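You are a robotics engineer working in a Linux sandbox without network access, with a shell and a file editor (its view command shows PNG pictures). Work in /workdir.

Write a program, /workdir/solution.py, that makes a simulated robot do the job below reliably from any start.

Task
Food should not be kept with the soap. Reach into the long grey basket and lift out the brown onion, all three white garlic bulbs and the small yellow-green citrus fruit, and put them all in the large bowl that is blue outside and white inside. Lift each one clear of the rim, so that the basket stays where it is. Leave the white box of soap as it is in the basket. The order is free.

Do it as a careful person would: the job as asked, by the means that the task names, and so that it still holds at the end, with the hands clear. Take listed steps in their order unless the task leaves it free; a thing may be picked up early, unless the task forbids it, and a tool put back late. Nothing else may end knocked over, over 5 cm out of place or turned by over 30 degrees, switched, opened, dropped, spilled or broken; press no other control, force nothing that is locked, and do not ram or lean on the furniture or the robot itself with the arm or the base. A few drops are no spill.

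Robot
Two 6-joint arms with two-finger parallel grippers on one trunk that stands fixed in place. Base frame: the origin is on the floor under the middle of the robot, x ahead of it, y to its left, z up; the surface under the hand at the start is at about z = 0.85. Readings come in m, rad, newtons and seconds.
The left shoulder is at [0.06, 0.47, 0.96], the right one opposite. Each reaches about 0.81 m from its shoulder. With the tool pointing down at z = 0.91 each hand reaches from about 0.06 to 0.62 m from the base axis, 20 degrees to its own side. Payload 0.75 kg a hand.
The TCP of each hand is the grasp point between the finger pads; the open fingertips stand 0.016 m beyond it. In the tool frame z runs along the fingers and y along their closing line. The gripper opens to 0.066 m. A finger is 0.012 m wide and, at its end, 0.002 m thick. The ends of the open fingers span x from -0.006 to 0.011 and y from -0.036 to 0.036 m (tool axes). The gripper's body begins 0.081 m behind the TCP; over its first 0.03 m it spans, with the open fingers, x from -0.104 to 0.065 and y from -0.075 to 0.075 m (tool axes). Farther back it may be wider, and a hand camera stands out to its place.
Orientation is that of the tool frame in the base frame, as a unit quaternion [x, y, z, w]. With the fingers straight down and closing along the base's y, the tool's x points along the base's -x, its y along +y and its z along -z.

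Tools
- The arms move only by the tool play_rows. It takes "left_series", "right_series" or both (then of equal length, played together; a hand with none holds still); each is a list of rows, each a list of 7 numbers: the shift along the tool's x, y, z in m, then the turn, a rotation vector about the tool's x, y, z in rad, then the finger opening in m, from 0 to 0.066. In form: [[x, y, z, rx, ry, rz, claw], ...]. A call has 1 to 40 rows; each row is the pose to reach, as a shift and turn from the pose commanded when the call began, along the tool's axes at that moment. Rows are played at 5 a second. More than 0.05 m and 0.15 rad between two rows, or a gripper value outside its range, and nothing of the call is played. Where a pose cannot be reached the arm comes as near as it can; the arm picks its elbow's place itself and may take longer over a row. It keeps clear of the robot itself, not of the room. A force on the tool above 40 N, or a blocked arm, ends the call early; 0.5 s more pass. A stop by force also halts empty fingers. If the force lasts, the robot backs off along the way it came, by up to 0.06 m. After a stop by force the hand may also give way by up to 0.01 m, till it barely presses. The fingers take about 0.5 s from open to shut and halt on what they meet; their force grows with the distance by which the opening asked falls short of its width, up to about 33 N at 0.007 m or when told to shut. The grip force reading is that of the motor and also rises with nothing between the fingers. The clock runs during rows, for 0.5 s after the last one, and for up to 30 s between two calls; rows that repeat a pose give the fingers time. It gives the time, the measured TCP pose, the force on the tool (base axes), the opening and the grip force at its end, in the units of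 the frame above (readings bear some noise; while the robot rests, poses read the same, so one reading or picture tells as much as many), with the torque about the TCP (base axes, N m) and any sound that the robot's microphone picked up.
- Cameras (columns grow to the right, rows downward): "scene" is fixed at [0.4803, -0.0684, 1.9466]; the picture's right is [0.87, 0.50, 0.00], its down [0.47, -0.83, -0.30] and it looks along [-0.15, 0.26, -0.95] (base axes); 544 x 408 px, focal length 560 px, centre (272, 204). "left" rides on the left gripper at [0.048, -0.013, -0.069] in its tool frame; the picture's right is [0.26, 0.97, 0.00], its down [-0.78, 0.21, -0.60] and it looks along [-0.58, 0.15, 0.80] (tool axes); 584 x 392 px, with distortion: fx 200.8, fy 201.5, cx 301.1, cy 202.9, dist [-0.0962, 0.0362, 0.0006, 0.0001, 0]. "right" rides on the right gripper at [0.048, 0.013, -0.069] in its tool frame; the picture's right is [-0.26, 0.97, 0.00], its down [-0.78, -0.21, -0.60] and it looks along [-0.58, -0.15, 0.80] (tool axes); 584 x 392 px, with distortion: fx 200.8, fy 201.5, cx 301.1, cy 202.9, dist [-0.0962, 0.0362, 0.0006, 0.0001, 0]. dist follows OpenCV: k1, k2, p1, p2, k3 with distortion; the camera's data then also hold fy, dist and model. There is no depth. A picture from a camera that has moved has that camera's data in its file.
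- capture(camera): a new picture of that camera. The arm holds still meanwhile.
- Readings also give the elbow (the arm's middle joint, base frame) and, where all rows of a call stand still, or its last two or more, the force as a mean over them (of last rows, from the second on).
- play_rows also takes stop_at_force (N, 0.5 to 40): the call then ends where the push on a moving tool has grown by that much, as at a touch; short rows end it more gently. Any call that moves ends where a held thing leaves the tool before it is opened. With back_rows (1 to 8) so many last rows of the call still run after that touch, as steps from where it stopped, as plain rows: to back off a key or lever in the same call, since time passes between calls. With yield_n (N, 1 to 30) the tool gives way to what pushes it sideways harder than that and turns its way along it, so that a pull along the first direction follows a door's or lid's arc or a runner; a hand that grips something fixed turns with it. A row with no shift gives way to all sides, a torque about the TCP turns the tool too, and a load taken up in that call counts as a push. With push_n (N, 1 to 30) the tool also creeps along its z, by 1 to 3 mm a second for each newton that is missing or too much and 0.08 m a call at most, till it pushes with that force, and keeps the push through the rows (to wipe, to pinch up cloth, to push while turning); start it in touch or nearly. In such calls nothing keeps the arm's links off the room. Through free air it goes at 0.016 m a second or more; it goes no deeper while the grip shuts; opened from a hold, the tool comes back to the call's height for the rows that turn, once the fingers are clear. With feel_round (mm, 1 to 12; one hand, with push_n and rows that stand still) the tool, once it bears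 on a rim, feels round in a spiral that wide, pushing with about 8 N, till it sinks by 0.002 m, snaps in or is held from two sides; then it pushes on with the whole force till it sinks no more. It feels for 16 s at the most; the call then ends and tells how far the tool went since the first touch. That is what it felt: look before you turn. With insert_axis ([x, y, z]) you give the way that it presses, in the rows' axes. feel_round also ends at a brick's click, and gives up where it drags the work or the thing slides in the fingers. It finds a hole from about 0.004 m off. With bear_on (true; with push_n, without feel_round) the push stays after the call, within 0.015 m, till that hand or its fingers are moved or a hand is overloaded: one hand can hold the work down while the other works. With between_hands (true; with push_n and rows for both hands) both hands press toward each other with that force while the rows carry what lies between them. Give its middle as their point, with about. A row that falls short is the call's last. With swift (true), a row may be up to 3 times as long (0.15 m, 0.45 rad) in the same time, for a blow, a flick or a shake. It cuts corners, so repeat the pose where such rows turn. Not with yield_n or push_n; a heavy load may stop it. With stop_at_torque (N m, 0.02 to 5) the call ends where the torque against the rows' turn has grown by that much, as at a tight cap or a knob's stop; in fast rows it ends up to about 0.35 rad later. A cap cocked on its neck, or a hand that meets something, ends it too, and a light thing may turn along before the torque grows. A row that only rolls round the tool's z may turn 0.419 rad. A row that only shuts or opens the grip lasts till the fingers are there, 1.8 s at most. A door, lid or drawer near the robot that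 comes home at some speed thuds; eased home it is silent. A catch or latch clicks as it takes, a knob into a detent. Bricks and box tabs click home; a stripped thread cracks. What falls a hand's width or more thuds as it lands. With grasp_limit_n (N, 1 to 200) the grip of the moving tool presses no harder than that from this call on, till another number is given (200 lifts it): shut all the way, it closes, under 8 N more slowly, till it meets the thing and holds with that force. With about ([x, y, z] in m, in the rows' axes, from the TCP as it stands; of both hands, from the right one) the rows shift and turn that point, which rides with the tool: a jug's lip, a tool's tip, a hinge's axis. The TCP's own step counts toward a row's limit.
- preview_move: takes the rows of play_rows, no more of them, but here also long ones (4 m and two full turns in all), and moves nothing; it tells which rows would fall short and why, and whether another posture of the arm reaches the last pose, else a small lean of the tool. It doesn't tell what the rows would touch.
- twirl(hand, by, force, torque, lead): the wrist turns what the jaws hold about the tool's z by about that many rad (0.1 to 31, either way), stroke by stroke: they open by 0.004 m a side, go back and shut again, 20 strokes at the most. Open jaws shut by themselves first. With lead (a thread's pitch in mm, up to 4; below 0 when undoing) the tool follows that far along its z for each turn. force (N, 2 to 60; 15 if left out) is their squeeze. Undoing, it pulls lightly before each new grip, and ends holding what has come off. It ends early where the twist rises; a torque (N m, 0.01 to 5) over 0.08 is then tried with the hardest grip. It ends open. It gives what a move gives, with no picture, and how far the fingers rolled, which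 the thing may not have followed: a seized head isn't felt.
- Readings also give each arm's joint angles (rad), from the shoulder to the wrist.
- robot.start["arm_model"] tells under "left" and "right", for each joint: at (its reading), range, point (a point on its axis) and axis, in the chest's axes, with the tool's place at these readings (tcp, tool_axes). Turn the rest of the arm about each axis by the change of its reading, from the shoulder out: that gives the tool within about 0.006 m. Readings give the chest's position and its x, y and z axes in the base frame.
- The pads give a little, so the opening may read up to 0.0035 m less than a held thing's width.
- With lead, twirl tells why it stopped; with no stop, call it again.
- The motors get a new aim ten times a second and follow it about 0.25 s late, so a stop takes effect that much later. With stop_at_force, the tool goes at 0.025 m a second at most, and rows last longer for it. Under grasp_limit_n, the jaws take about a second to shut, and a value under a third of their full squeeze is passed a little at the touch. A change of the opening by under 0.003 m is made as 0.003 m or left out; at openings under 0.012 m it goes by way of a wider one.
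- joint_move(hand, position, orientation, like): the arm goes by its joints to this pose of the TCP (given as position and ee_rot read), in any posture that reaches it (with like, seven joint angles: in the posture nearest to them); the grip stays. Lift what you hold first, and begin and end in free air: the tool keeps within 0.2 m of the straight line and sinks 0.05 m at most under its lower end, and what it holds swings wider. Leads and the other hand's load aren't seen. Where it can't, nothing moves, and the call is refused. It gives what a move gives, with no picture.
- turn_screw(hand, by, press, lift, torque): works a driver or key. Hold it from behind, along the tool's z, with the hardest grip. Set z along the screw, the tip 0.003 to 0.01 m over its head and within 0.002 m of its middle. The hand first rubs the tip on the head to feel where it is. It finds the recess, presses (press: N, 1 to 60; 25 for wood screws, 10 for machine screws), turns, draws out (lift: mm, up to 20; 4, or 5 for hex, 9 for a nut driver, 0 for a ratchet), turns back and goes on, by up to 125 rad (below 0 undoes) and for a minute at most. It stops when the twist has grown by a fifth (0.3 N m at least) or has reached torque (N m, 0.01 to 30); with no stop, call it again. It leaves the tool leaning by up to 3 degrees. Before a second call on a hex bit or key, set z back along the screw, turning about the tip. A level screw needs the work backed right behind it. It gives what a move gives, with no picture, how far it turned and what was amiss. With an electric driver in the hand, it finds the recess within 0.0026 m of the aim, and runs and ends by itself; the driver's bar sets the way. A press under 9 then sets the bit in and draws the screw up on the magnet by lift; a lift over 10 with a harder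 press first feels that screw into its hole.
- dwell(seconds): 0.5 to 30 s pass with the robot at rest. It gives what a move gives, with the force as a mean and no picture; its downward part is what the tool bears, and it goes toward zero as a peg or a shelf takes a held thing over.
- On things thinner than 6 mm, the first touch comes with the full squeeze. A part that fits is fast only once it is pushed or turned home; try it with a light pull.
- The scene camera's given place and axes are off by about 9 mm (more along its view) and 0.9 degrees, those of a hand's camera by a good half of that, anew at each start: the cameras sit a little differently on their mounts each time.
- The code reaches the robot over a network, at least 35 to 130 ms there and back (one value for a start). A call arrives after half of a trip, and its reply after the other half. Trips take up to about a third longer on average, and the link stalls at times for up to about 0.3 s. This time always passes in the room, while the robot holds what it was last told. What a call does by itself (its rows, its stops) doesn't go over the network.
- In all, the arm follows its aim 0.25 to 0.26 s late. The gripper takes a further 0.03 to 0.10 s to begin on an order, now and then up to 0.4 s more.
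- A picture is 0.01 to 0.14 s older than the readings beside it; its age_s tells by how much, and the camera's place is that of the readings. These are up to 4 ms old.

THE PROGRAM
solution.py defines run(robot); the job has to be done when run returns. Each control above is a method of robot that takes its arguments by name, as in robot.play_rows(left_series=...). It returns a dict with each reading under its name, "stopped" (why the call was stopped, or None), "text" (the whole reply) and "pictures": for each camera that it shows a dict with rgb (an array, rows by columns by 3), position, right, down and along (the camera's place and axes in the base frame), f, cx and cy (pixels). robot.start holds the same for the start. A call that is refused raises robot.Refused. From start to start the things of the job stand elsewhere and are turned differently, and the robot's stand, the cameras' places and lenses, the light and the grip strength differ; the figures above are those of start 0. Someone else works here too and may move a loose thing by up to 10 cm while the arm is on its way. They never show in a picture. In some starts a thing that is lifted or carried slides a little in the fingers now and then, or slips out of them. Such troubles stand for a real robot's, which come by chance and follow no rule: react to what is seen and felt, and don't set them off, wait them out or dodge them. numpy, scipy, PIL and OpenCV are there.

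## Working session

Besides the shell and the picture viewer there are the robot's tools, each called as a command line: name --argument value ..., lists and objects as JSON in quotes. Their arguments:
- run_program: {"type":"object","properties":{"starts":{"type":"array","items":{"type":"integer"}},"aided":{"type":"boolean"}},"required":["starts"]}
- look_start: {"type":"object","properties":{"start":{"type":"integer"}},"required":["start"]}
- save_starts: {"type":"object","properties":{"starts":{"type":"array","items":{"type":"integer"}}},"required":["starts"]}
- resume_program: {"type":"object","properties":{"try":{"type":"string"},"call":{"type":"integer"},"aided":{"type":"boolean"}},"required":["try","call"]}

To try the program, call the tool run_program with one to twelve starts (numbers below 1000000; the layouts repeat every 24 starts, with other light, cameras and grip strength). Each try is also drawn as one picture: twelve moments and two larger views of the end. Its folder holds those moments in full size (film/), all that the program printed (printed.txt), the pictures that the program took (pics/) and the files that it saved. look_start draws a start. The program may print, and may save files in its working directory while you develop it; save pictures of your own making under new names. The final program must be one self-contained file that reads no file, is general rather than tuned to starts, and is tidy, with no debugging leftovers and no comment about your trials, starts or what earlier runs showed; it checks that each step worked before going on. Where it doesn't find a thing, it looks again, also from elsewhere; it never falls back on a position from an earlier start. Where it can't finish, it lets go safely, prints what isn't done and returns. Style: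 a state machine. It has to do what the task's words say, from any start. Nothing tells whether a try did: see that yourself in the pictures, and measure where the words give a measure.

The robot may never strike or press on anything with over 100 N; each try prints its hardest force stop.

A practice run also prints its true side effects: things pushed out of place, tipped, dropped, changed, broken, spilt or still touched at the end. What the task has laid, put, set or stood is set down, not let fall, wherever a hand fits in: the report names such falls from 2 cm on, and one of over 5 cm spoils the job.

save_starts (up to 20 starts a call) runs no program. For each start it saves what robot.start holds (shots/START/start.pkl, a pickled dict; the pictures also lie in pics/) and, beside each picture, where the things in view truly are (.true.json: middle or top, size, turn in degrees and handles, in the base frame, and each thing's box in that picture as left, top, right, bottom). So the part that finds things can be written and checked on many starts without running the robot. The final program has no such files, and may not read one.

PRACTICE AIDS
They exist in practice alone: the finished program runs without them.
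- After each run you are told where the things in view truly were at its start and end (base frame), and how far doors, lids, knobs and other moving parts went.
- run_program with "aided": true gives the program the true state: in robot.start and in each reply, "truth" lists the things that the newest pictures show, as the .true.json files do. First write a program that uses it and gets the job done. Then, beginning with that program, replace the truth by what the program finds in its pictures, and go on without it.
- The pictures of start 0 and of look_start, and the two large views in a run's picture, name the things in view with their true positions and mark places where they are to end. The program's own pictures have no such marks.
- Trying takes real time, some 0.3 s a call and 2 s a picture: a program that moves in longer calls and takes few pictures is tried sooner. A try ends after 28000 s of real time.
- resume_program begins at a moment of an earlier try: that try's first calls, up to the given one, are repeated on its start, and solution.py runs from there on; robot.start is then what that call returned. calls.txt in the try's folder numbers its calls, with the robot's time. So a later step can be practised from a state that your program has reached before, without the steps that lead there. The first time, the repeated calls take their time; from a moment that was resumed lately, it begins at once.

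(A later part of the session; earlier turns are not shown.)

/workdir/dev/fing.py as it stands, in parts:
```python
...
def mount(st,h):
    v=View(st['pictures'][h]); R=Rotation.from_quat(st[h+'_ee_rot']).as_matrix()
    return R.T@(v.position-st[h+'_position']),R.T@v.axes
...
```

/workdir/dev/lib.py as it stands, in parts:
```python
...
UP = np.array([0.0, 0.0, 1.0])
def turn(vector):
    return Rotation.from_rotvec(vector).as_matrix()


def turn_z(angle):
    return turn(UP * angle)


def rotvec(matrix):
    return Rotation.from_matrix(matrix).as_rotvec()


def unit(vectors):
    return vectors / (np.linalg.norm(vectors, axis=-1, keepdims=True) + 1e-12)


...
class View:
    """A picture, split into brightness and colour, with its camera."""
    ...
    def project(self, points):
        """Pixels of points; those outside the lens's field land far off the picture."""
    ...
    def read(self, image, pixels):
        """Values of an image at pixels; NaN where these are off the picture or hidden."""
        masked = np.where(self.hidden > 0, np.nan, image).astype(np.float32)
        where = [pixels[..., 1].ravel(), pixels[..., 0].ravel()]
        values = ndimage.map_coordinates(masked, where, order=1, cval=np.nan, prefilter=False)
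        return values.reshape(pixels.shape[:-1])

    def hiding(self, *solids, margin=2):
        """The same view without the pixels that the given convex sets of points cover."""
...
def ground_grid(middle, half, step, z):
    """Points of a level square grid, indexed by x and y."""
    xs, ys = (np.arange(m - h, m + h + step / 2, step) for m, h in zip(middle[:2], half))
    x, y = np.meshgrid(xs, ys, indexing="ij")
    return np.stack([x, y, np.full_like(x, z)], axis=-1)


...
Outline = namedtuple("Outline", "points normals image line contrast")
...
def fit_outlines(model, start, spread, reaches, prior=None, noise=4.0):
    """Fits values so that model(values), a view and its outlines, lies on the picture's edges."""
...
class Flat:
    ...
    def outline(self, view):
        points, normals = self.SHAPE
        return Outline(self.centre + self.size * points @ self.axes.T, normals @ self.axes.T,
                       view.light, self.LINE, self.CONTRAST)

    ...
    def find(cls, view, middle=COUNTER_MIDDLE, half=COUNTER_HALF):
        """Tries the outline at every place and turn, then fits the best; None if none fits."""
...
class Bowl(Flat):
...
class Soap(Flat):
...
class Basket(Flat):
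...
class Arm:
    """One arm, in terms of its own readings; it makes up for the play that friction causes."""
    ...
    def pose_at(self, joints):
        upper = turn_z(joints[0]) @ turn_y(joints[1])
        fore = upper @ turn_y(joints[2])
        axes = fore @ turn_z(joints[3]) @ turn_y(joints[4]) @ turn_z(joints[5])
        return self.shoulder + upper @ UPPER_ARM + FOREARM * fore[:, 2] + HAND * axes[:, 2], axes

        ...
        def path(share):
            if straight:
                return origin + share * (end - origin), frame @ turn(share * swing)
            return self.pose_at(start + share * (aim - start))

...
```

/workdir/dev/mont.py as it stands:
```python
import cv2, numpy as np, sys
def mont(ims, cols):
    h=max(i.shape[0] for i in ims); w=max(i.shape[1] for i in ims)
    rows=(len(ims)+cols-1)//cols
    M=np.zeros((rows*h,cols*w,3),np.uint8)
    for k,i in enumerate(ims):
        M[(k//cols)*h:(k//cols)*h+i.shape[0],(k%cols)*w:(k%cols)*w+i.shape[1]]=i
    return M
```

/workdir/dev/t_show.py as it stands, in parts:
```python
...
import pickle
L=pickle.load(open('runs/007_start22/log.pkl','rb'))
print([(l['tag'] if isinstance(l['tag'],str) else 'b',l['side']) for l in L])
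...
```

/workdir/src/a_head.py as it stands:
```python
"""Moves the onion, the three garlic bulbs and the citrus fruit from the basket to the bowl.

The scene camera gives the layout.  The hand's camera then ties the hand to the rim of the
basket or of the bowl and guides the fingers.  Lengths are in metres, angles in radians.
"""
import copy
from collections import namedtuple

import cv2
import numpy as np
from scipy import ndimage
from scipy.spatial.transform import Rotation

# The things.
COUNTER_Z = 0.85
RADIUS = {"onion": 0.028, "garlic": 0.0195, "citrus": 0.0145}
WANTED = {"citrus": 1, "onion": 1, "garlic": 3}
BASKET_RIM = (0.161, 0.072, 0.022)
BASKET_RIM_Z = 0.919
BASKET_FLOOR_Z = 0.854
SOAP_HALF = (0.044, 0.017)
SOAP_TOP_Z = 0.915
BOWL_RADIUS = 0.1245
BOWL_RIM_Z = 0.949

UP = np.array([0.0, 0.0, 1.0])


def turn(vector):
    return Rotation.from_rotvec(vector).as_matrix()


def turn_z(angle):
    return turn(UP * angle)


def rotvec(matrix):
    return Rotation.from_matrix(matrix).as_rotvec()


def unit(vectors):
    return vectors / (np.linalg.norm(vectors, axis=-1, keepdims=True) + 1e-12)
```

View /workdir/view/a.png

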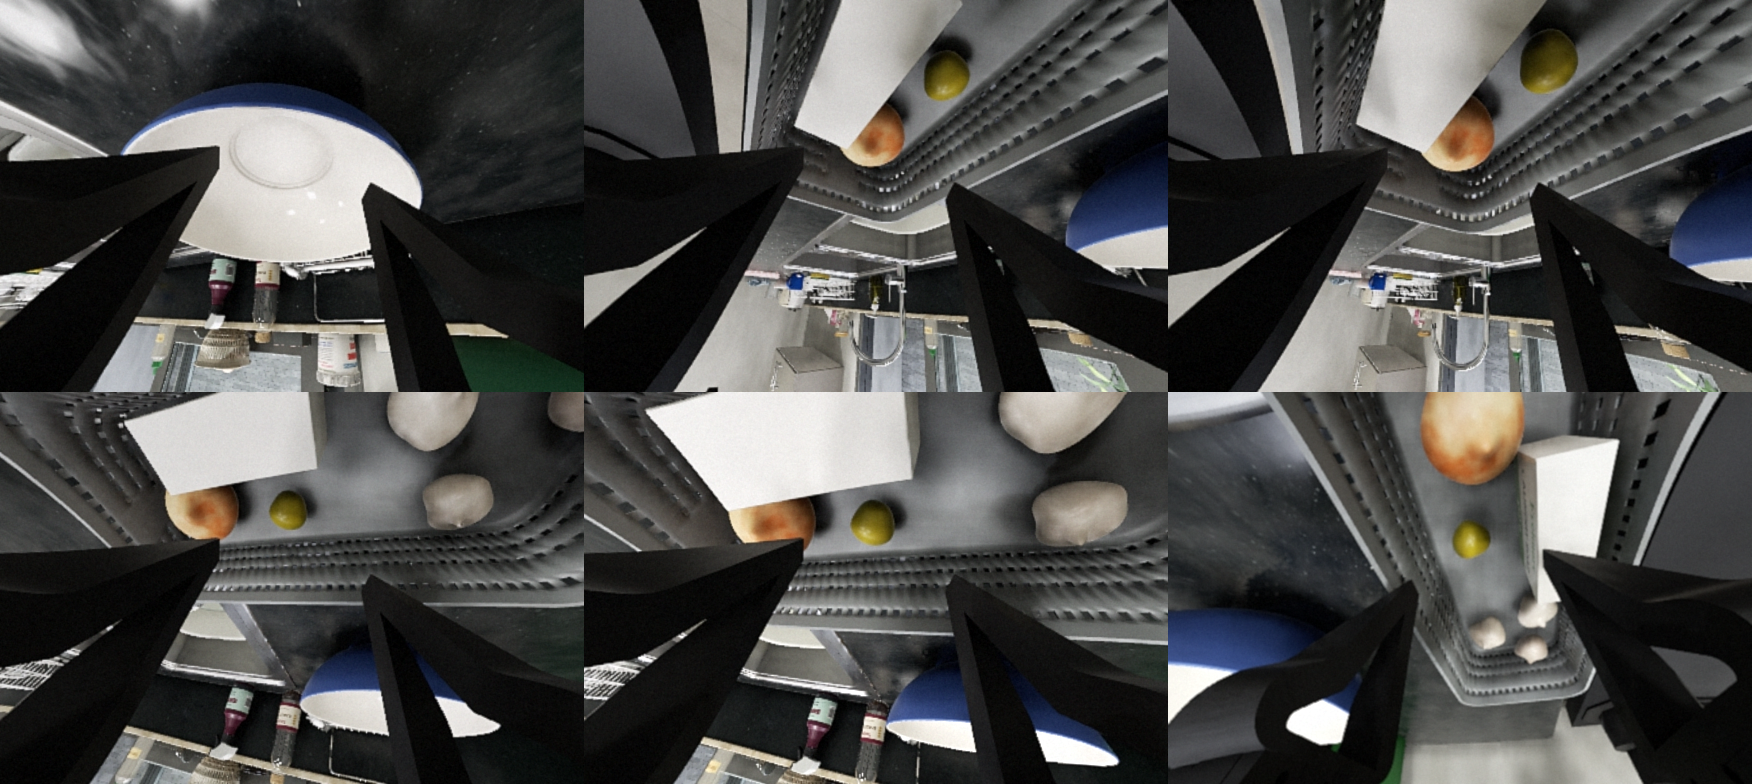

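```bash
cd /workdir; cat > dev/t_fk.py <<'E'
import sys; sys.path.insert(0,'dev')
from lib import *
import pickle,types
np.set_printoptions(precision=5,suppress=True,linewidth=200)
E=[]
for s in range(40):
    st=pickle.load(open(f'shots/{s}/start.pkl','rb')); r=types.SimpleNamespace(start=st)
    for side in('left','right'):
        a=Arm(r,side); p,R=a.pose_at(a.joints); E.append(np.r_[p-a.position,rotvec(R.T@a.axes),a.shoulder*[1,a.sign,1],np.abs(np.array(st['chest axes'])-np.eye(3)).max()])
E=np.array(E); print(E.min(0),E.max(0),sep='\n'); print(st['left_joint angles'],st['left_ee_rot'],st['left_position'],st['pictures']['left']['right'], st.keys())
E
python3 dev/t_fk.py; cat runs/007_start22/printed.txt
```

```text
[-0.00077 -0.00041 -0.00066 -0.00273 -0.00351 -0.00308  0.0598   0.4698   0.9596   0.     ]
[0.0005  0.00053 0.0007  0.00297 0.00259 0.00265 0.0602  0.4702  0.9602  0.0002 ]
[0.864, 0.08, 0.0, 1.211, 0.002, 1.859, 0.862] [0.001, 1.0, 0.003, -0.004] [0.3, 0.1884, 1.137] [-0.2535  0.9673  0.0076] dict_keys(['stopped', 'text', 'time_s', 'left_position', 'left_ee_rot', 'left_ft_force', 'left_moment', 'left_grip_width', 'left_grasp_force', 'left_joint angles', 'left_elbow', 'right_position', 'right_ee_rot', 'right_ft_force', 'right_moment', 'right_grip_width', 'right_grasp_force', 'right_joint angles', 'right_elbow', 'chest position', 'chest axes', 'pictures', 'arm_model'])
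[[1.2, -0.7, -7.4], [-2.5, 3.3, -7.0], [0.9, 1.0, -0.2], [1.7, -0.8, 0.3], [-0.7, -0.8, -1.6], [-1.0, -0.1, -0.9], [1.1, -2.6, 4.6], [0.1, 2.4, 3.3], [1.6, 0.1, 0.1], [2.5, 2.6, 1.2], [-1.4, -0.7, -1.2], [-0.2, 0.1, 0.4], [0.3, -0.5, -2.5], [-0.1, 0.8, -1.4], [-0.8, -0.4, 0.7]]
```

```bash
cd /workdir; cat > src/d_arm.py <<'E'
# ---------------------------------------------------------------- the arms

UPPER_ARM = np.array([0.05955, 0.0, 0.3])
FOREARM, HAND = 0.3, 0.1998
JOINT_LIMITS = np.array([(-1.9, 1.9), (-1.2, 1.2), (0.36, 2.7), (-1.3, 1.3), (0.25, 2.15), (-2.7, 2.7)])
OPEN = 0.066
FINGERTIP = 0.016


def turn_y(angle):
    return turn(np.multiply.outer(angle, [0.0, 1.0, 0.0]))


def lean(heading, tilt, roll):
    """Tool axes with the fingers down, swung out towards heading by tilt and rolled."""
    return turn_z(heading) @ turn_y(-tilt) @ turn_z(roll) @ np.diag([-1.0, 1.0, -1.0])


def finger_points(opening, side):
    """Points on one finger in the tool frame; it tapers towards its tip."""
    return np.array([(x * (0.0047 + 0.36 * back), side * (opening / 2 + y), FINGERTIP - back)
                     for back in np.linspace(0, 0.064, 9) for x in (-1, 0, 1)
                     for y in (0.09 * back, 0.003 + 0.38 * back)])


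def hand_points(opening):
    """Points on the fingers, their rail, the camera with its bracket and the wrist."""
    rail = [(x * min(0.033, 0.038 - 0.26 * abs(y)), y, z) for x in (-1, 0, 1)
            for y in np.linspace(-0.073, 0.073, 11) for z in (-0.066, -0.093)]
    fittings = [(x, y, z) for y in (-0.023, 0.0, 0.023) for x, z in
                ((0.043, -0.075), (0.055, -0.066), (0.065, -0.08), (-0.06, -0.1), (-0.088, -0.094),
                 (-0.113, -0.115))]
    wrist = [(0.035 * np.cos(angle), 0.035 * np.sin(angle), z)
             for angle in np.arange(0, 6.2, np.pi / 4) for z in np.linspace(-0.11, -0.21, 6)]
    return np.concatenate([finger_points(opening, -1), finger_points(opening, 1), rail, fittings, wrist])


def finger_outline(view, opening):
    """The edges that the camera sees of both fingers; the view is in the tool frame."""
    points, normals = [], []
    for side in (-1, 1):
        inner, outer = (np.array([x, side * opening / 2, FINGERTIP]) for x in (-0.0047, 0.0047))
        edges = [(inner, outer - inner, np.linspace(0.2, 0.8, 6)),
                 (inner, 0.03 * np.array([-0.353, side * 0.095, -1]), np.linspace(0.05, 1, 14)),
                 (outer + [0, side * 0.0025, 0], 0.03 * np.array([0.21, side * 0.418, -1]),
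                  np.linspace(0.08, 1, 14))]
        for first, span, shares in edges:
            line = first + shares[:, None] * span
            across = unit(np.cross(span, line - view.position))
            inwards = np.sum(across * ([0, side * (opening / 2 + 0.003), 0] - line), axis=1)
            points.append(line)
            normals.append(across * np.sign(inwards)[:, None])
    return Outline(np.concatenate(points), np.concatenate(normals), view.grey / 255, None, 0.3)


class Blocked(Exception):
    """A move ended early or could not be made."""


class Arm:
    """One arm with its hand camera.

    Its poses are given in the frame of the scene picture.  `error` holds the shift of that frame
    and the errors of the joint readings, as the hand camera finds them; `lag` holds how far each
    joint trails its command when it turns down or up.
    """

    def __init__(self, robot, side):
        self.robot, self.side = robot, side
        self.sign = 1 if side == "left" else -1
        start = robot.start
        self.shoulder = np.add(start["chest position"], start["arm_model"][side]["point"][1])
        self.error = np.zeros(9)
        self.lag = np.zeros((2, 6))
        self.lead = np.zeros(6)
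        self.opening = OPEN
        self.command = None
        self.note(start)
        camera = View(start["pictures"][side])
        axes = Rotation.from_quat(start[side + "_ee_rot"]).as_matrix()
        self.mount = (camera.position - start[side + "_position"]) @ axes, axes.T @ camera.axes
        self.calibrated = False

    def note(self, reply):
        flip = -self.sign
        self.joints = np.delete(reply[self.side + "_joint angles"], 2) * [flip, 1, 1, flip, 1, flip]
        self.width = reply[self.side + "_grip_width"]

    def heading(self, point):
        return np.arctan2(point[1] - self.shoulder[1], point[0] - self.shoulder[0])

    def forward(self, joints):
        upper = turn_z(joints[0]) @ turn_y(joints[1])
        fore = upper @ turn_y(joints[2])
        axes = fore @ turn_z(joints[3]) @ turn_y(joints[4]) @ turn_z(joints[5])
        return self.shoulder + upper @ UPPER_ARM + FOREARM * fore[:, 2] + HAND * axes[:, 2], axes

    def pose(self, error=None):
        """Position and axes of the tool."""
        error = self.error if error is None else error
        position, axes = self.forward(self.joints + error[3:])
        return position + error[:3], axes

    def joints_for(self, position, axes):
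        """Joint readings, elbow up, for one pose or for many; NaN where out of reach."""
        wrist = position - self.error[:3] - HAND * axes[..., 2] - self.shoulder
        upper, crook = np.linalg.norm(UPPER_ARM), np.arctan2(UPPER_ARM[0], UPPER_ARM[2])
        cosine = (np.sum(wrist ** 2, axis=-1) - upper ** 2 - FOREARM ** 2) / (2 * upper * FOREARM)
        bend = np.arccos(np.where(np.abs(cosine) <= 1, cosine, np.nan))
        waist = np.arctan2(wrist[..., 1], wrist[..., 0])
        slope = (np.arctan2(np.hypot(wrist[..., 0], wrist[..., 1]), wrist[..., 2])
                 - np.arctan2(FOREARM * np.sin(bend), upper + FOREARM * np.cos(bend)))
        pitch = slope + bend
        fore = np.stack([np.cos(waist) * np.sin(pitch), np.sin(waist) * np.sin(pitch), np.cos(pitch)], -1)
        aside = np.stack([-np.sin(waist), np.cos(waist), 0 * waist], -1)
        local = np.stack([np.cross(aside, fore), aside, fore], axis=-2) @ axes
        return np.stack([waist, slope - crook, bend + crook,
                         np.arctan2(local[..., 1, 2], local[..., 0, 2]),
                         np.arccos(np.clip(local[..., 2, 2], -1, 1)),
                         np.arctan2(local[..., 2, 1], -local[..., 2, 0])], axis=-1) - self.error[3:]

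    def reaches(self, position, axes, spare=0.0):
        joints = self.joints_for(position, axes)
        return np.all((joints > JOINT_LIMITS[:, 0] + spare) & (joints < JOINT_LIMITS[:, 1] - spare), axis=-1)

    def upright_at(self, position, least_tilt=0.1):
        """The most upright tool axes with which the arm reaches a position, or None."""
        leans = lean(self.heading(position), np.arange(least_tilt, 1.2, 0.05), 0.0)
        return next(iter(leans[self.reaches(position, leans, spare=0.1)]), None)

    def synchronise(self):
        """Commands the present pose outright, so that later rows count from a known command."""
        self.command = self.forward(self.joints + self.lead)
        self.note(self.robot.joint_move(hand=self.side, position=self.command[0].tolist(),
                                        orientation=Rotation.from_matrix(self.command[1]).as_quat().tolist()))

    def play(self, commands, **options):
        """Plays commanded poses as rows; raises Blocked where the call ends early."""
        origin, frame = self.command
        rows = [[*((position - origin) @ frame).tolist(), *rotvec(frame.T @ axes).tolist(), float(self.opening)]
                for position, axes in commands]
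        reply = self.robot.play_rows(**{self.side + "_series": rows}, **options)
        self.note(reply)
        self.command = commands[-1]
        if reply["stopped"] or "out of reach" in reply["text"]:
            self.command = self.forward(self.joints + self.lead)
            raise Blocked(reply["stopped"] or "out of reach")

    def move(self, position, axes, straight=True, pace=0.02):
        """Goes to a pose along a straight line, or else evenly in the joints."""
        origin, frame = self.pose()
        swing, start = rotvec(frame.T @ axes), self.joints
        goal = self.joints_for(position, axes)
        if np.isnan(goal).any():
            raise Blocked("out of reach")
        count = int(max(np.linalg.norm(position - origin) / pace, np.linalg.norm(goal - start) / 0.08)) + 2
        shares = np.linspace(0, 1, count + 1)[1:, None]
        shares = shares - 0.35 * np.sin(2 * np.pi * shares) / (2 * np.pi)
        path = start + shares * (goal - start)
        if straight:
            line = self.joints_for(origin + shares * (position - origin), frame @ turn(shares * swing))
            path = path if np.isnan(line).any() else line
        commands, last = [], start
        for joints in path:
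            turning = np.abs(joints - last) > 0.0015
            self.lead = np.where(turning, np.where(joints > last, self.lag[1], self.lag[0]), self.lead)
            last = np.where(turning, joints, last)
            aim = joints + self.lead
            aim[2] = max(aim[2], JOINT_LIMITS[2, 0] - 0.05)
            commands.append(self.forward(aim))
        for first in range(0, count, 30):
            self.play(commands[first:first + 30])
        rising, falling = self.lead == self.lag[1], self.lead == self.lag[0]
        self.lead = aim - self.joints
        self.lag[0] = np.where(falling & (self.joints < start - 0.006), self.lead, self.lag[0])
        self.lag[1] = np.where(rising & (self.joints > start + 0.006), self.lead, self.lag[1])

    def grip(self, opening, rows=3, **options):
        self.opening = opening
        self.play([self.command] * rows, **options)

    def camera_at(self, position, axes):
        return position + axes @ self.mount[0], axes @ self.mount[1]

    def picture(self):
        return View(self.robot.capture(camera=self.side)["pictures"][self.side])

    def calibrate(self, view):
        """Finds how the camera sits on the hand, from the fingers before a white ground."""
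        def model(values):
            placed = view.placed(self.mount[0] + values[:3], turn(values[3:]) @ self.mount[1])
            return placed, [finger_outline(placed, self.width)]

        fit = fit_outlines(model, np.zeros(6), [0.006] * 3 + [0.008] * 3, (30, 20, 10, 6, 4, 3, 3), noise=1.5)
        if fit.support > 0.6:
            placed, _ = model(fit.values)
            self.mount, self.calibrated = (placed.position, placed.axes), True
        return fit

    def without_fingers(self, view, *solids):
        """The view from where the hand is, with the fingers and solids of the tool frame masked."""
        fingers = [finger_points(self.width, side) for side in (-1, 1)]
        return self.sight(view.placed(*self.mount).hiding(*fingers, *solids, margin=3))

    def sight(self, view, error=None):
        return view.placed(*self.camera_at(*self.pose(error)))

    def anchor(self, view, thing, doubt, joint_doubt):
        """Corrects `error` so that the thing's rim lies where the view shows it."""
        def model(error):
            placed = self.sight(view, error)
            return placed, [thing.outline(placed)]

        spread = [doubt, doubt, 0.004] + [joint_doubt] * 6
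        shifts = ground_grid((0, 0), (doubt, doubt), max(doubt, 0.01), 0).reshape(-1, 3) if doubt >= 0.01 else [0 * UP]
        fits = [fit_outlines(model, self.error + np.r_[shift, np.zeros(6)], spread, (20, 12, 8, 5, 3, 3),
                             prior=self.error) for shift in shifts]
        fit = max(fits, key=lambda f: f.support * f.seen)
        return fit
E
python3 - <<'E'
import re
p='/workdir/src/a_head.py'; s=open(p).read()
s=s.replace("    return turn(UP * angle)","    return turn(np.multiply.outer(angle, UP))")
open(p,'w').write(s)
E
cat > build.sh <<'E'
#!/bin/bash
cd /workdir
python3 - <<'P'
import glob
parts=[open(f).read().strip('\n') for f in sorted(glob.glob('src/[a-z]_*.py'))]
open('dev/lib.py','w').write('\n\n\n'.join(parts)+'\n')
P
E
chmod +x build.sh; ./build.sh
cat > dev/t_anchor.py <<'E'
import sys,time; sys.path.insert(0,'dev')
from lib import *
from mont import mont
import pickle,types
np.set_printoptions(precision=1,suppress=True,linewidth=200)
st=pickle.load(open('shots/22/start.pkl','rb')); r=types.SimpleNamespace(start=st)
L=pickle.load(open('runs/007_start22/log.pkl','rb'))
v=View(st['pictures']['scene']); B=Basket.find(v); W=Bowl.find(v); S=Soap.find(v,B.centre,(.2,.2))
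B.size=W.size=S.size=1
arms={s:Arm(r,s) for s in('left','right')}; ims=[]
for l in L:
    a=arms[l['side']]; a.joints=l['q']; a.width=l['w']; v=View(l['pic']); t=time.time()
    if l['tag']=='bowl':
        if a.calibrated: continue
        print('cal',a.calibrate(v)); v=a.without_fingers(v); f=a.anchor(v,W,0.025,0.035); th=W
    else:
        v=a.without_fingers(v); f=a.anchor(v,B,0.01,0.012); th=B
    old=a.pose(); a.error=f.values; new=a.pose()
    print(l['side'],f.values*1000,'%.2f %.2f'%(f.support,f.seen),(new[0]-old[0])*1000,np.degrees(rotvec(new[1]@old[1].T)),'%.1fs'%(time.time()-t))
    v=a.sight(v); im=cv2.cvtColor(np.asarray(l['pic']['rgb'],np.uint8),cv2.COLOR_RGB2BGR); im[v.hidden>0,0]=90
    for T in(B,W,S):
        for p in v.project(T.outline(v).points): cv2.circle(im,tuple(np.round(p).astype(int)),1,(0,0,255),-1)
    ims.append(im)
cv2.imwrite('view/a.png',mont(ims,3))
E
python3 dev/t_anchor.py
```

```text
cal Fit(values=array([-0.,  0.,  0., -0.,  0.,  0.]), support=np.float64(0.9221720975988051), seen=np.float64(1.0))
left [  3.5 -19.9   0.3 -18.7   6.7   6.4  55.2  12.3  26.4] 0.78 0.58 [  0.5 -18.7  -6.9] [ 3.8 -1.3 -2.2] 0.1s
left [  2.5 -13.9   1.7 -19.3   1.6   6.1  59.1  15.7  29.8] 0.61 0.37 [-0.9  6.6  4.5] [ 0.  -0.3 -0.2] 0.2s
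left [  4.1 -16.    1.2 -19.2   4.2   6.8  58.8  14.9  30. ] 0.79 0.29 [ 1.6 -2.1 -2.4] [ 0.1  0.1 -0. ] 0.2s
left [  4.3 -18.    1.5 -21.4   3.7   6.4  58.9  15.1  31.7] 0.86 0.23 [-0.9 -2.6  0.6] [-0.  -0.  -0.2] 0.2s
left [  4.6 -18.    1.5 -21.3   3.5   6.3  59.1  15.2  31.9] 0.69 0.14 [0.4 0.  0.3] [-0. -0. -0.] 0.2s
left [ 11.7 -22.5   1.8 -17.9   6.6   6.9  64.5  17.2  31.3] 0.94 0.68 [ 9.1 -2.7 -1.3] [ 0.4 -0.1  0.2] 0.2s
left [  9.7 -25.3   3.6 -20.6   5.6   7.9  69.3  23.   32.7] 0.89 0.64 [-3.  -1.8  1.9] [ 0.4 -0.1 -0.3] 0.2s
cal Fit(values=array([ 0., -0., -0.,  0.,  0., -0.]), support=np.float64(0.9431478836957146), seen=np.float64(1.0))
right [ -6.  -19.1  -0.  -15.7   2.9   8.   20.    7.8  11.8] 1.00 0.57 [ -4.1 -25.3  -5.5] [ 0.4  1.7 -1.4] 0.1s
right [ -4.5 -21.5   0.6 -12.2  -0.3   5.7  18.5   7.1   6.8] 0.93 0.56 [ 1.2 -1.1  2.7] [ 0.2 -0.3  0.5] 0.2s
right [ -4.8 -21.6   0.6 -12.6  -0.4   5.7  18.9   7.1   7.2] 0.87 0.51 [-0.3 -0.2  0.1] [ 0.  0. -0.] 0.2s
right [ -2.1 -22.2   0.6 -11.9  -0.1   5.6  18.7   7.1   5.1] 0.98 0.52 [ 2.5 -0.4 -0.1] [-0.  -0.   0.2] 0.2s
right [ -2.8 -23.2   1.9 -13.3  -2.2   5.8  18.6  10.4   6.3] 0.94 0.49 [-0.6 -2.   2.1] [-0.1  0.1 -0.1] 0.2s
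```

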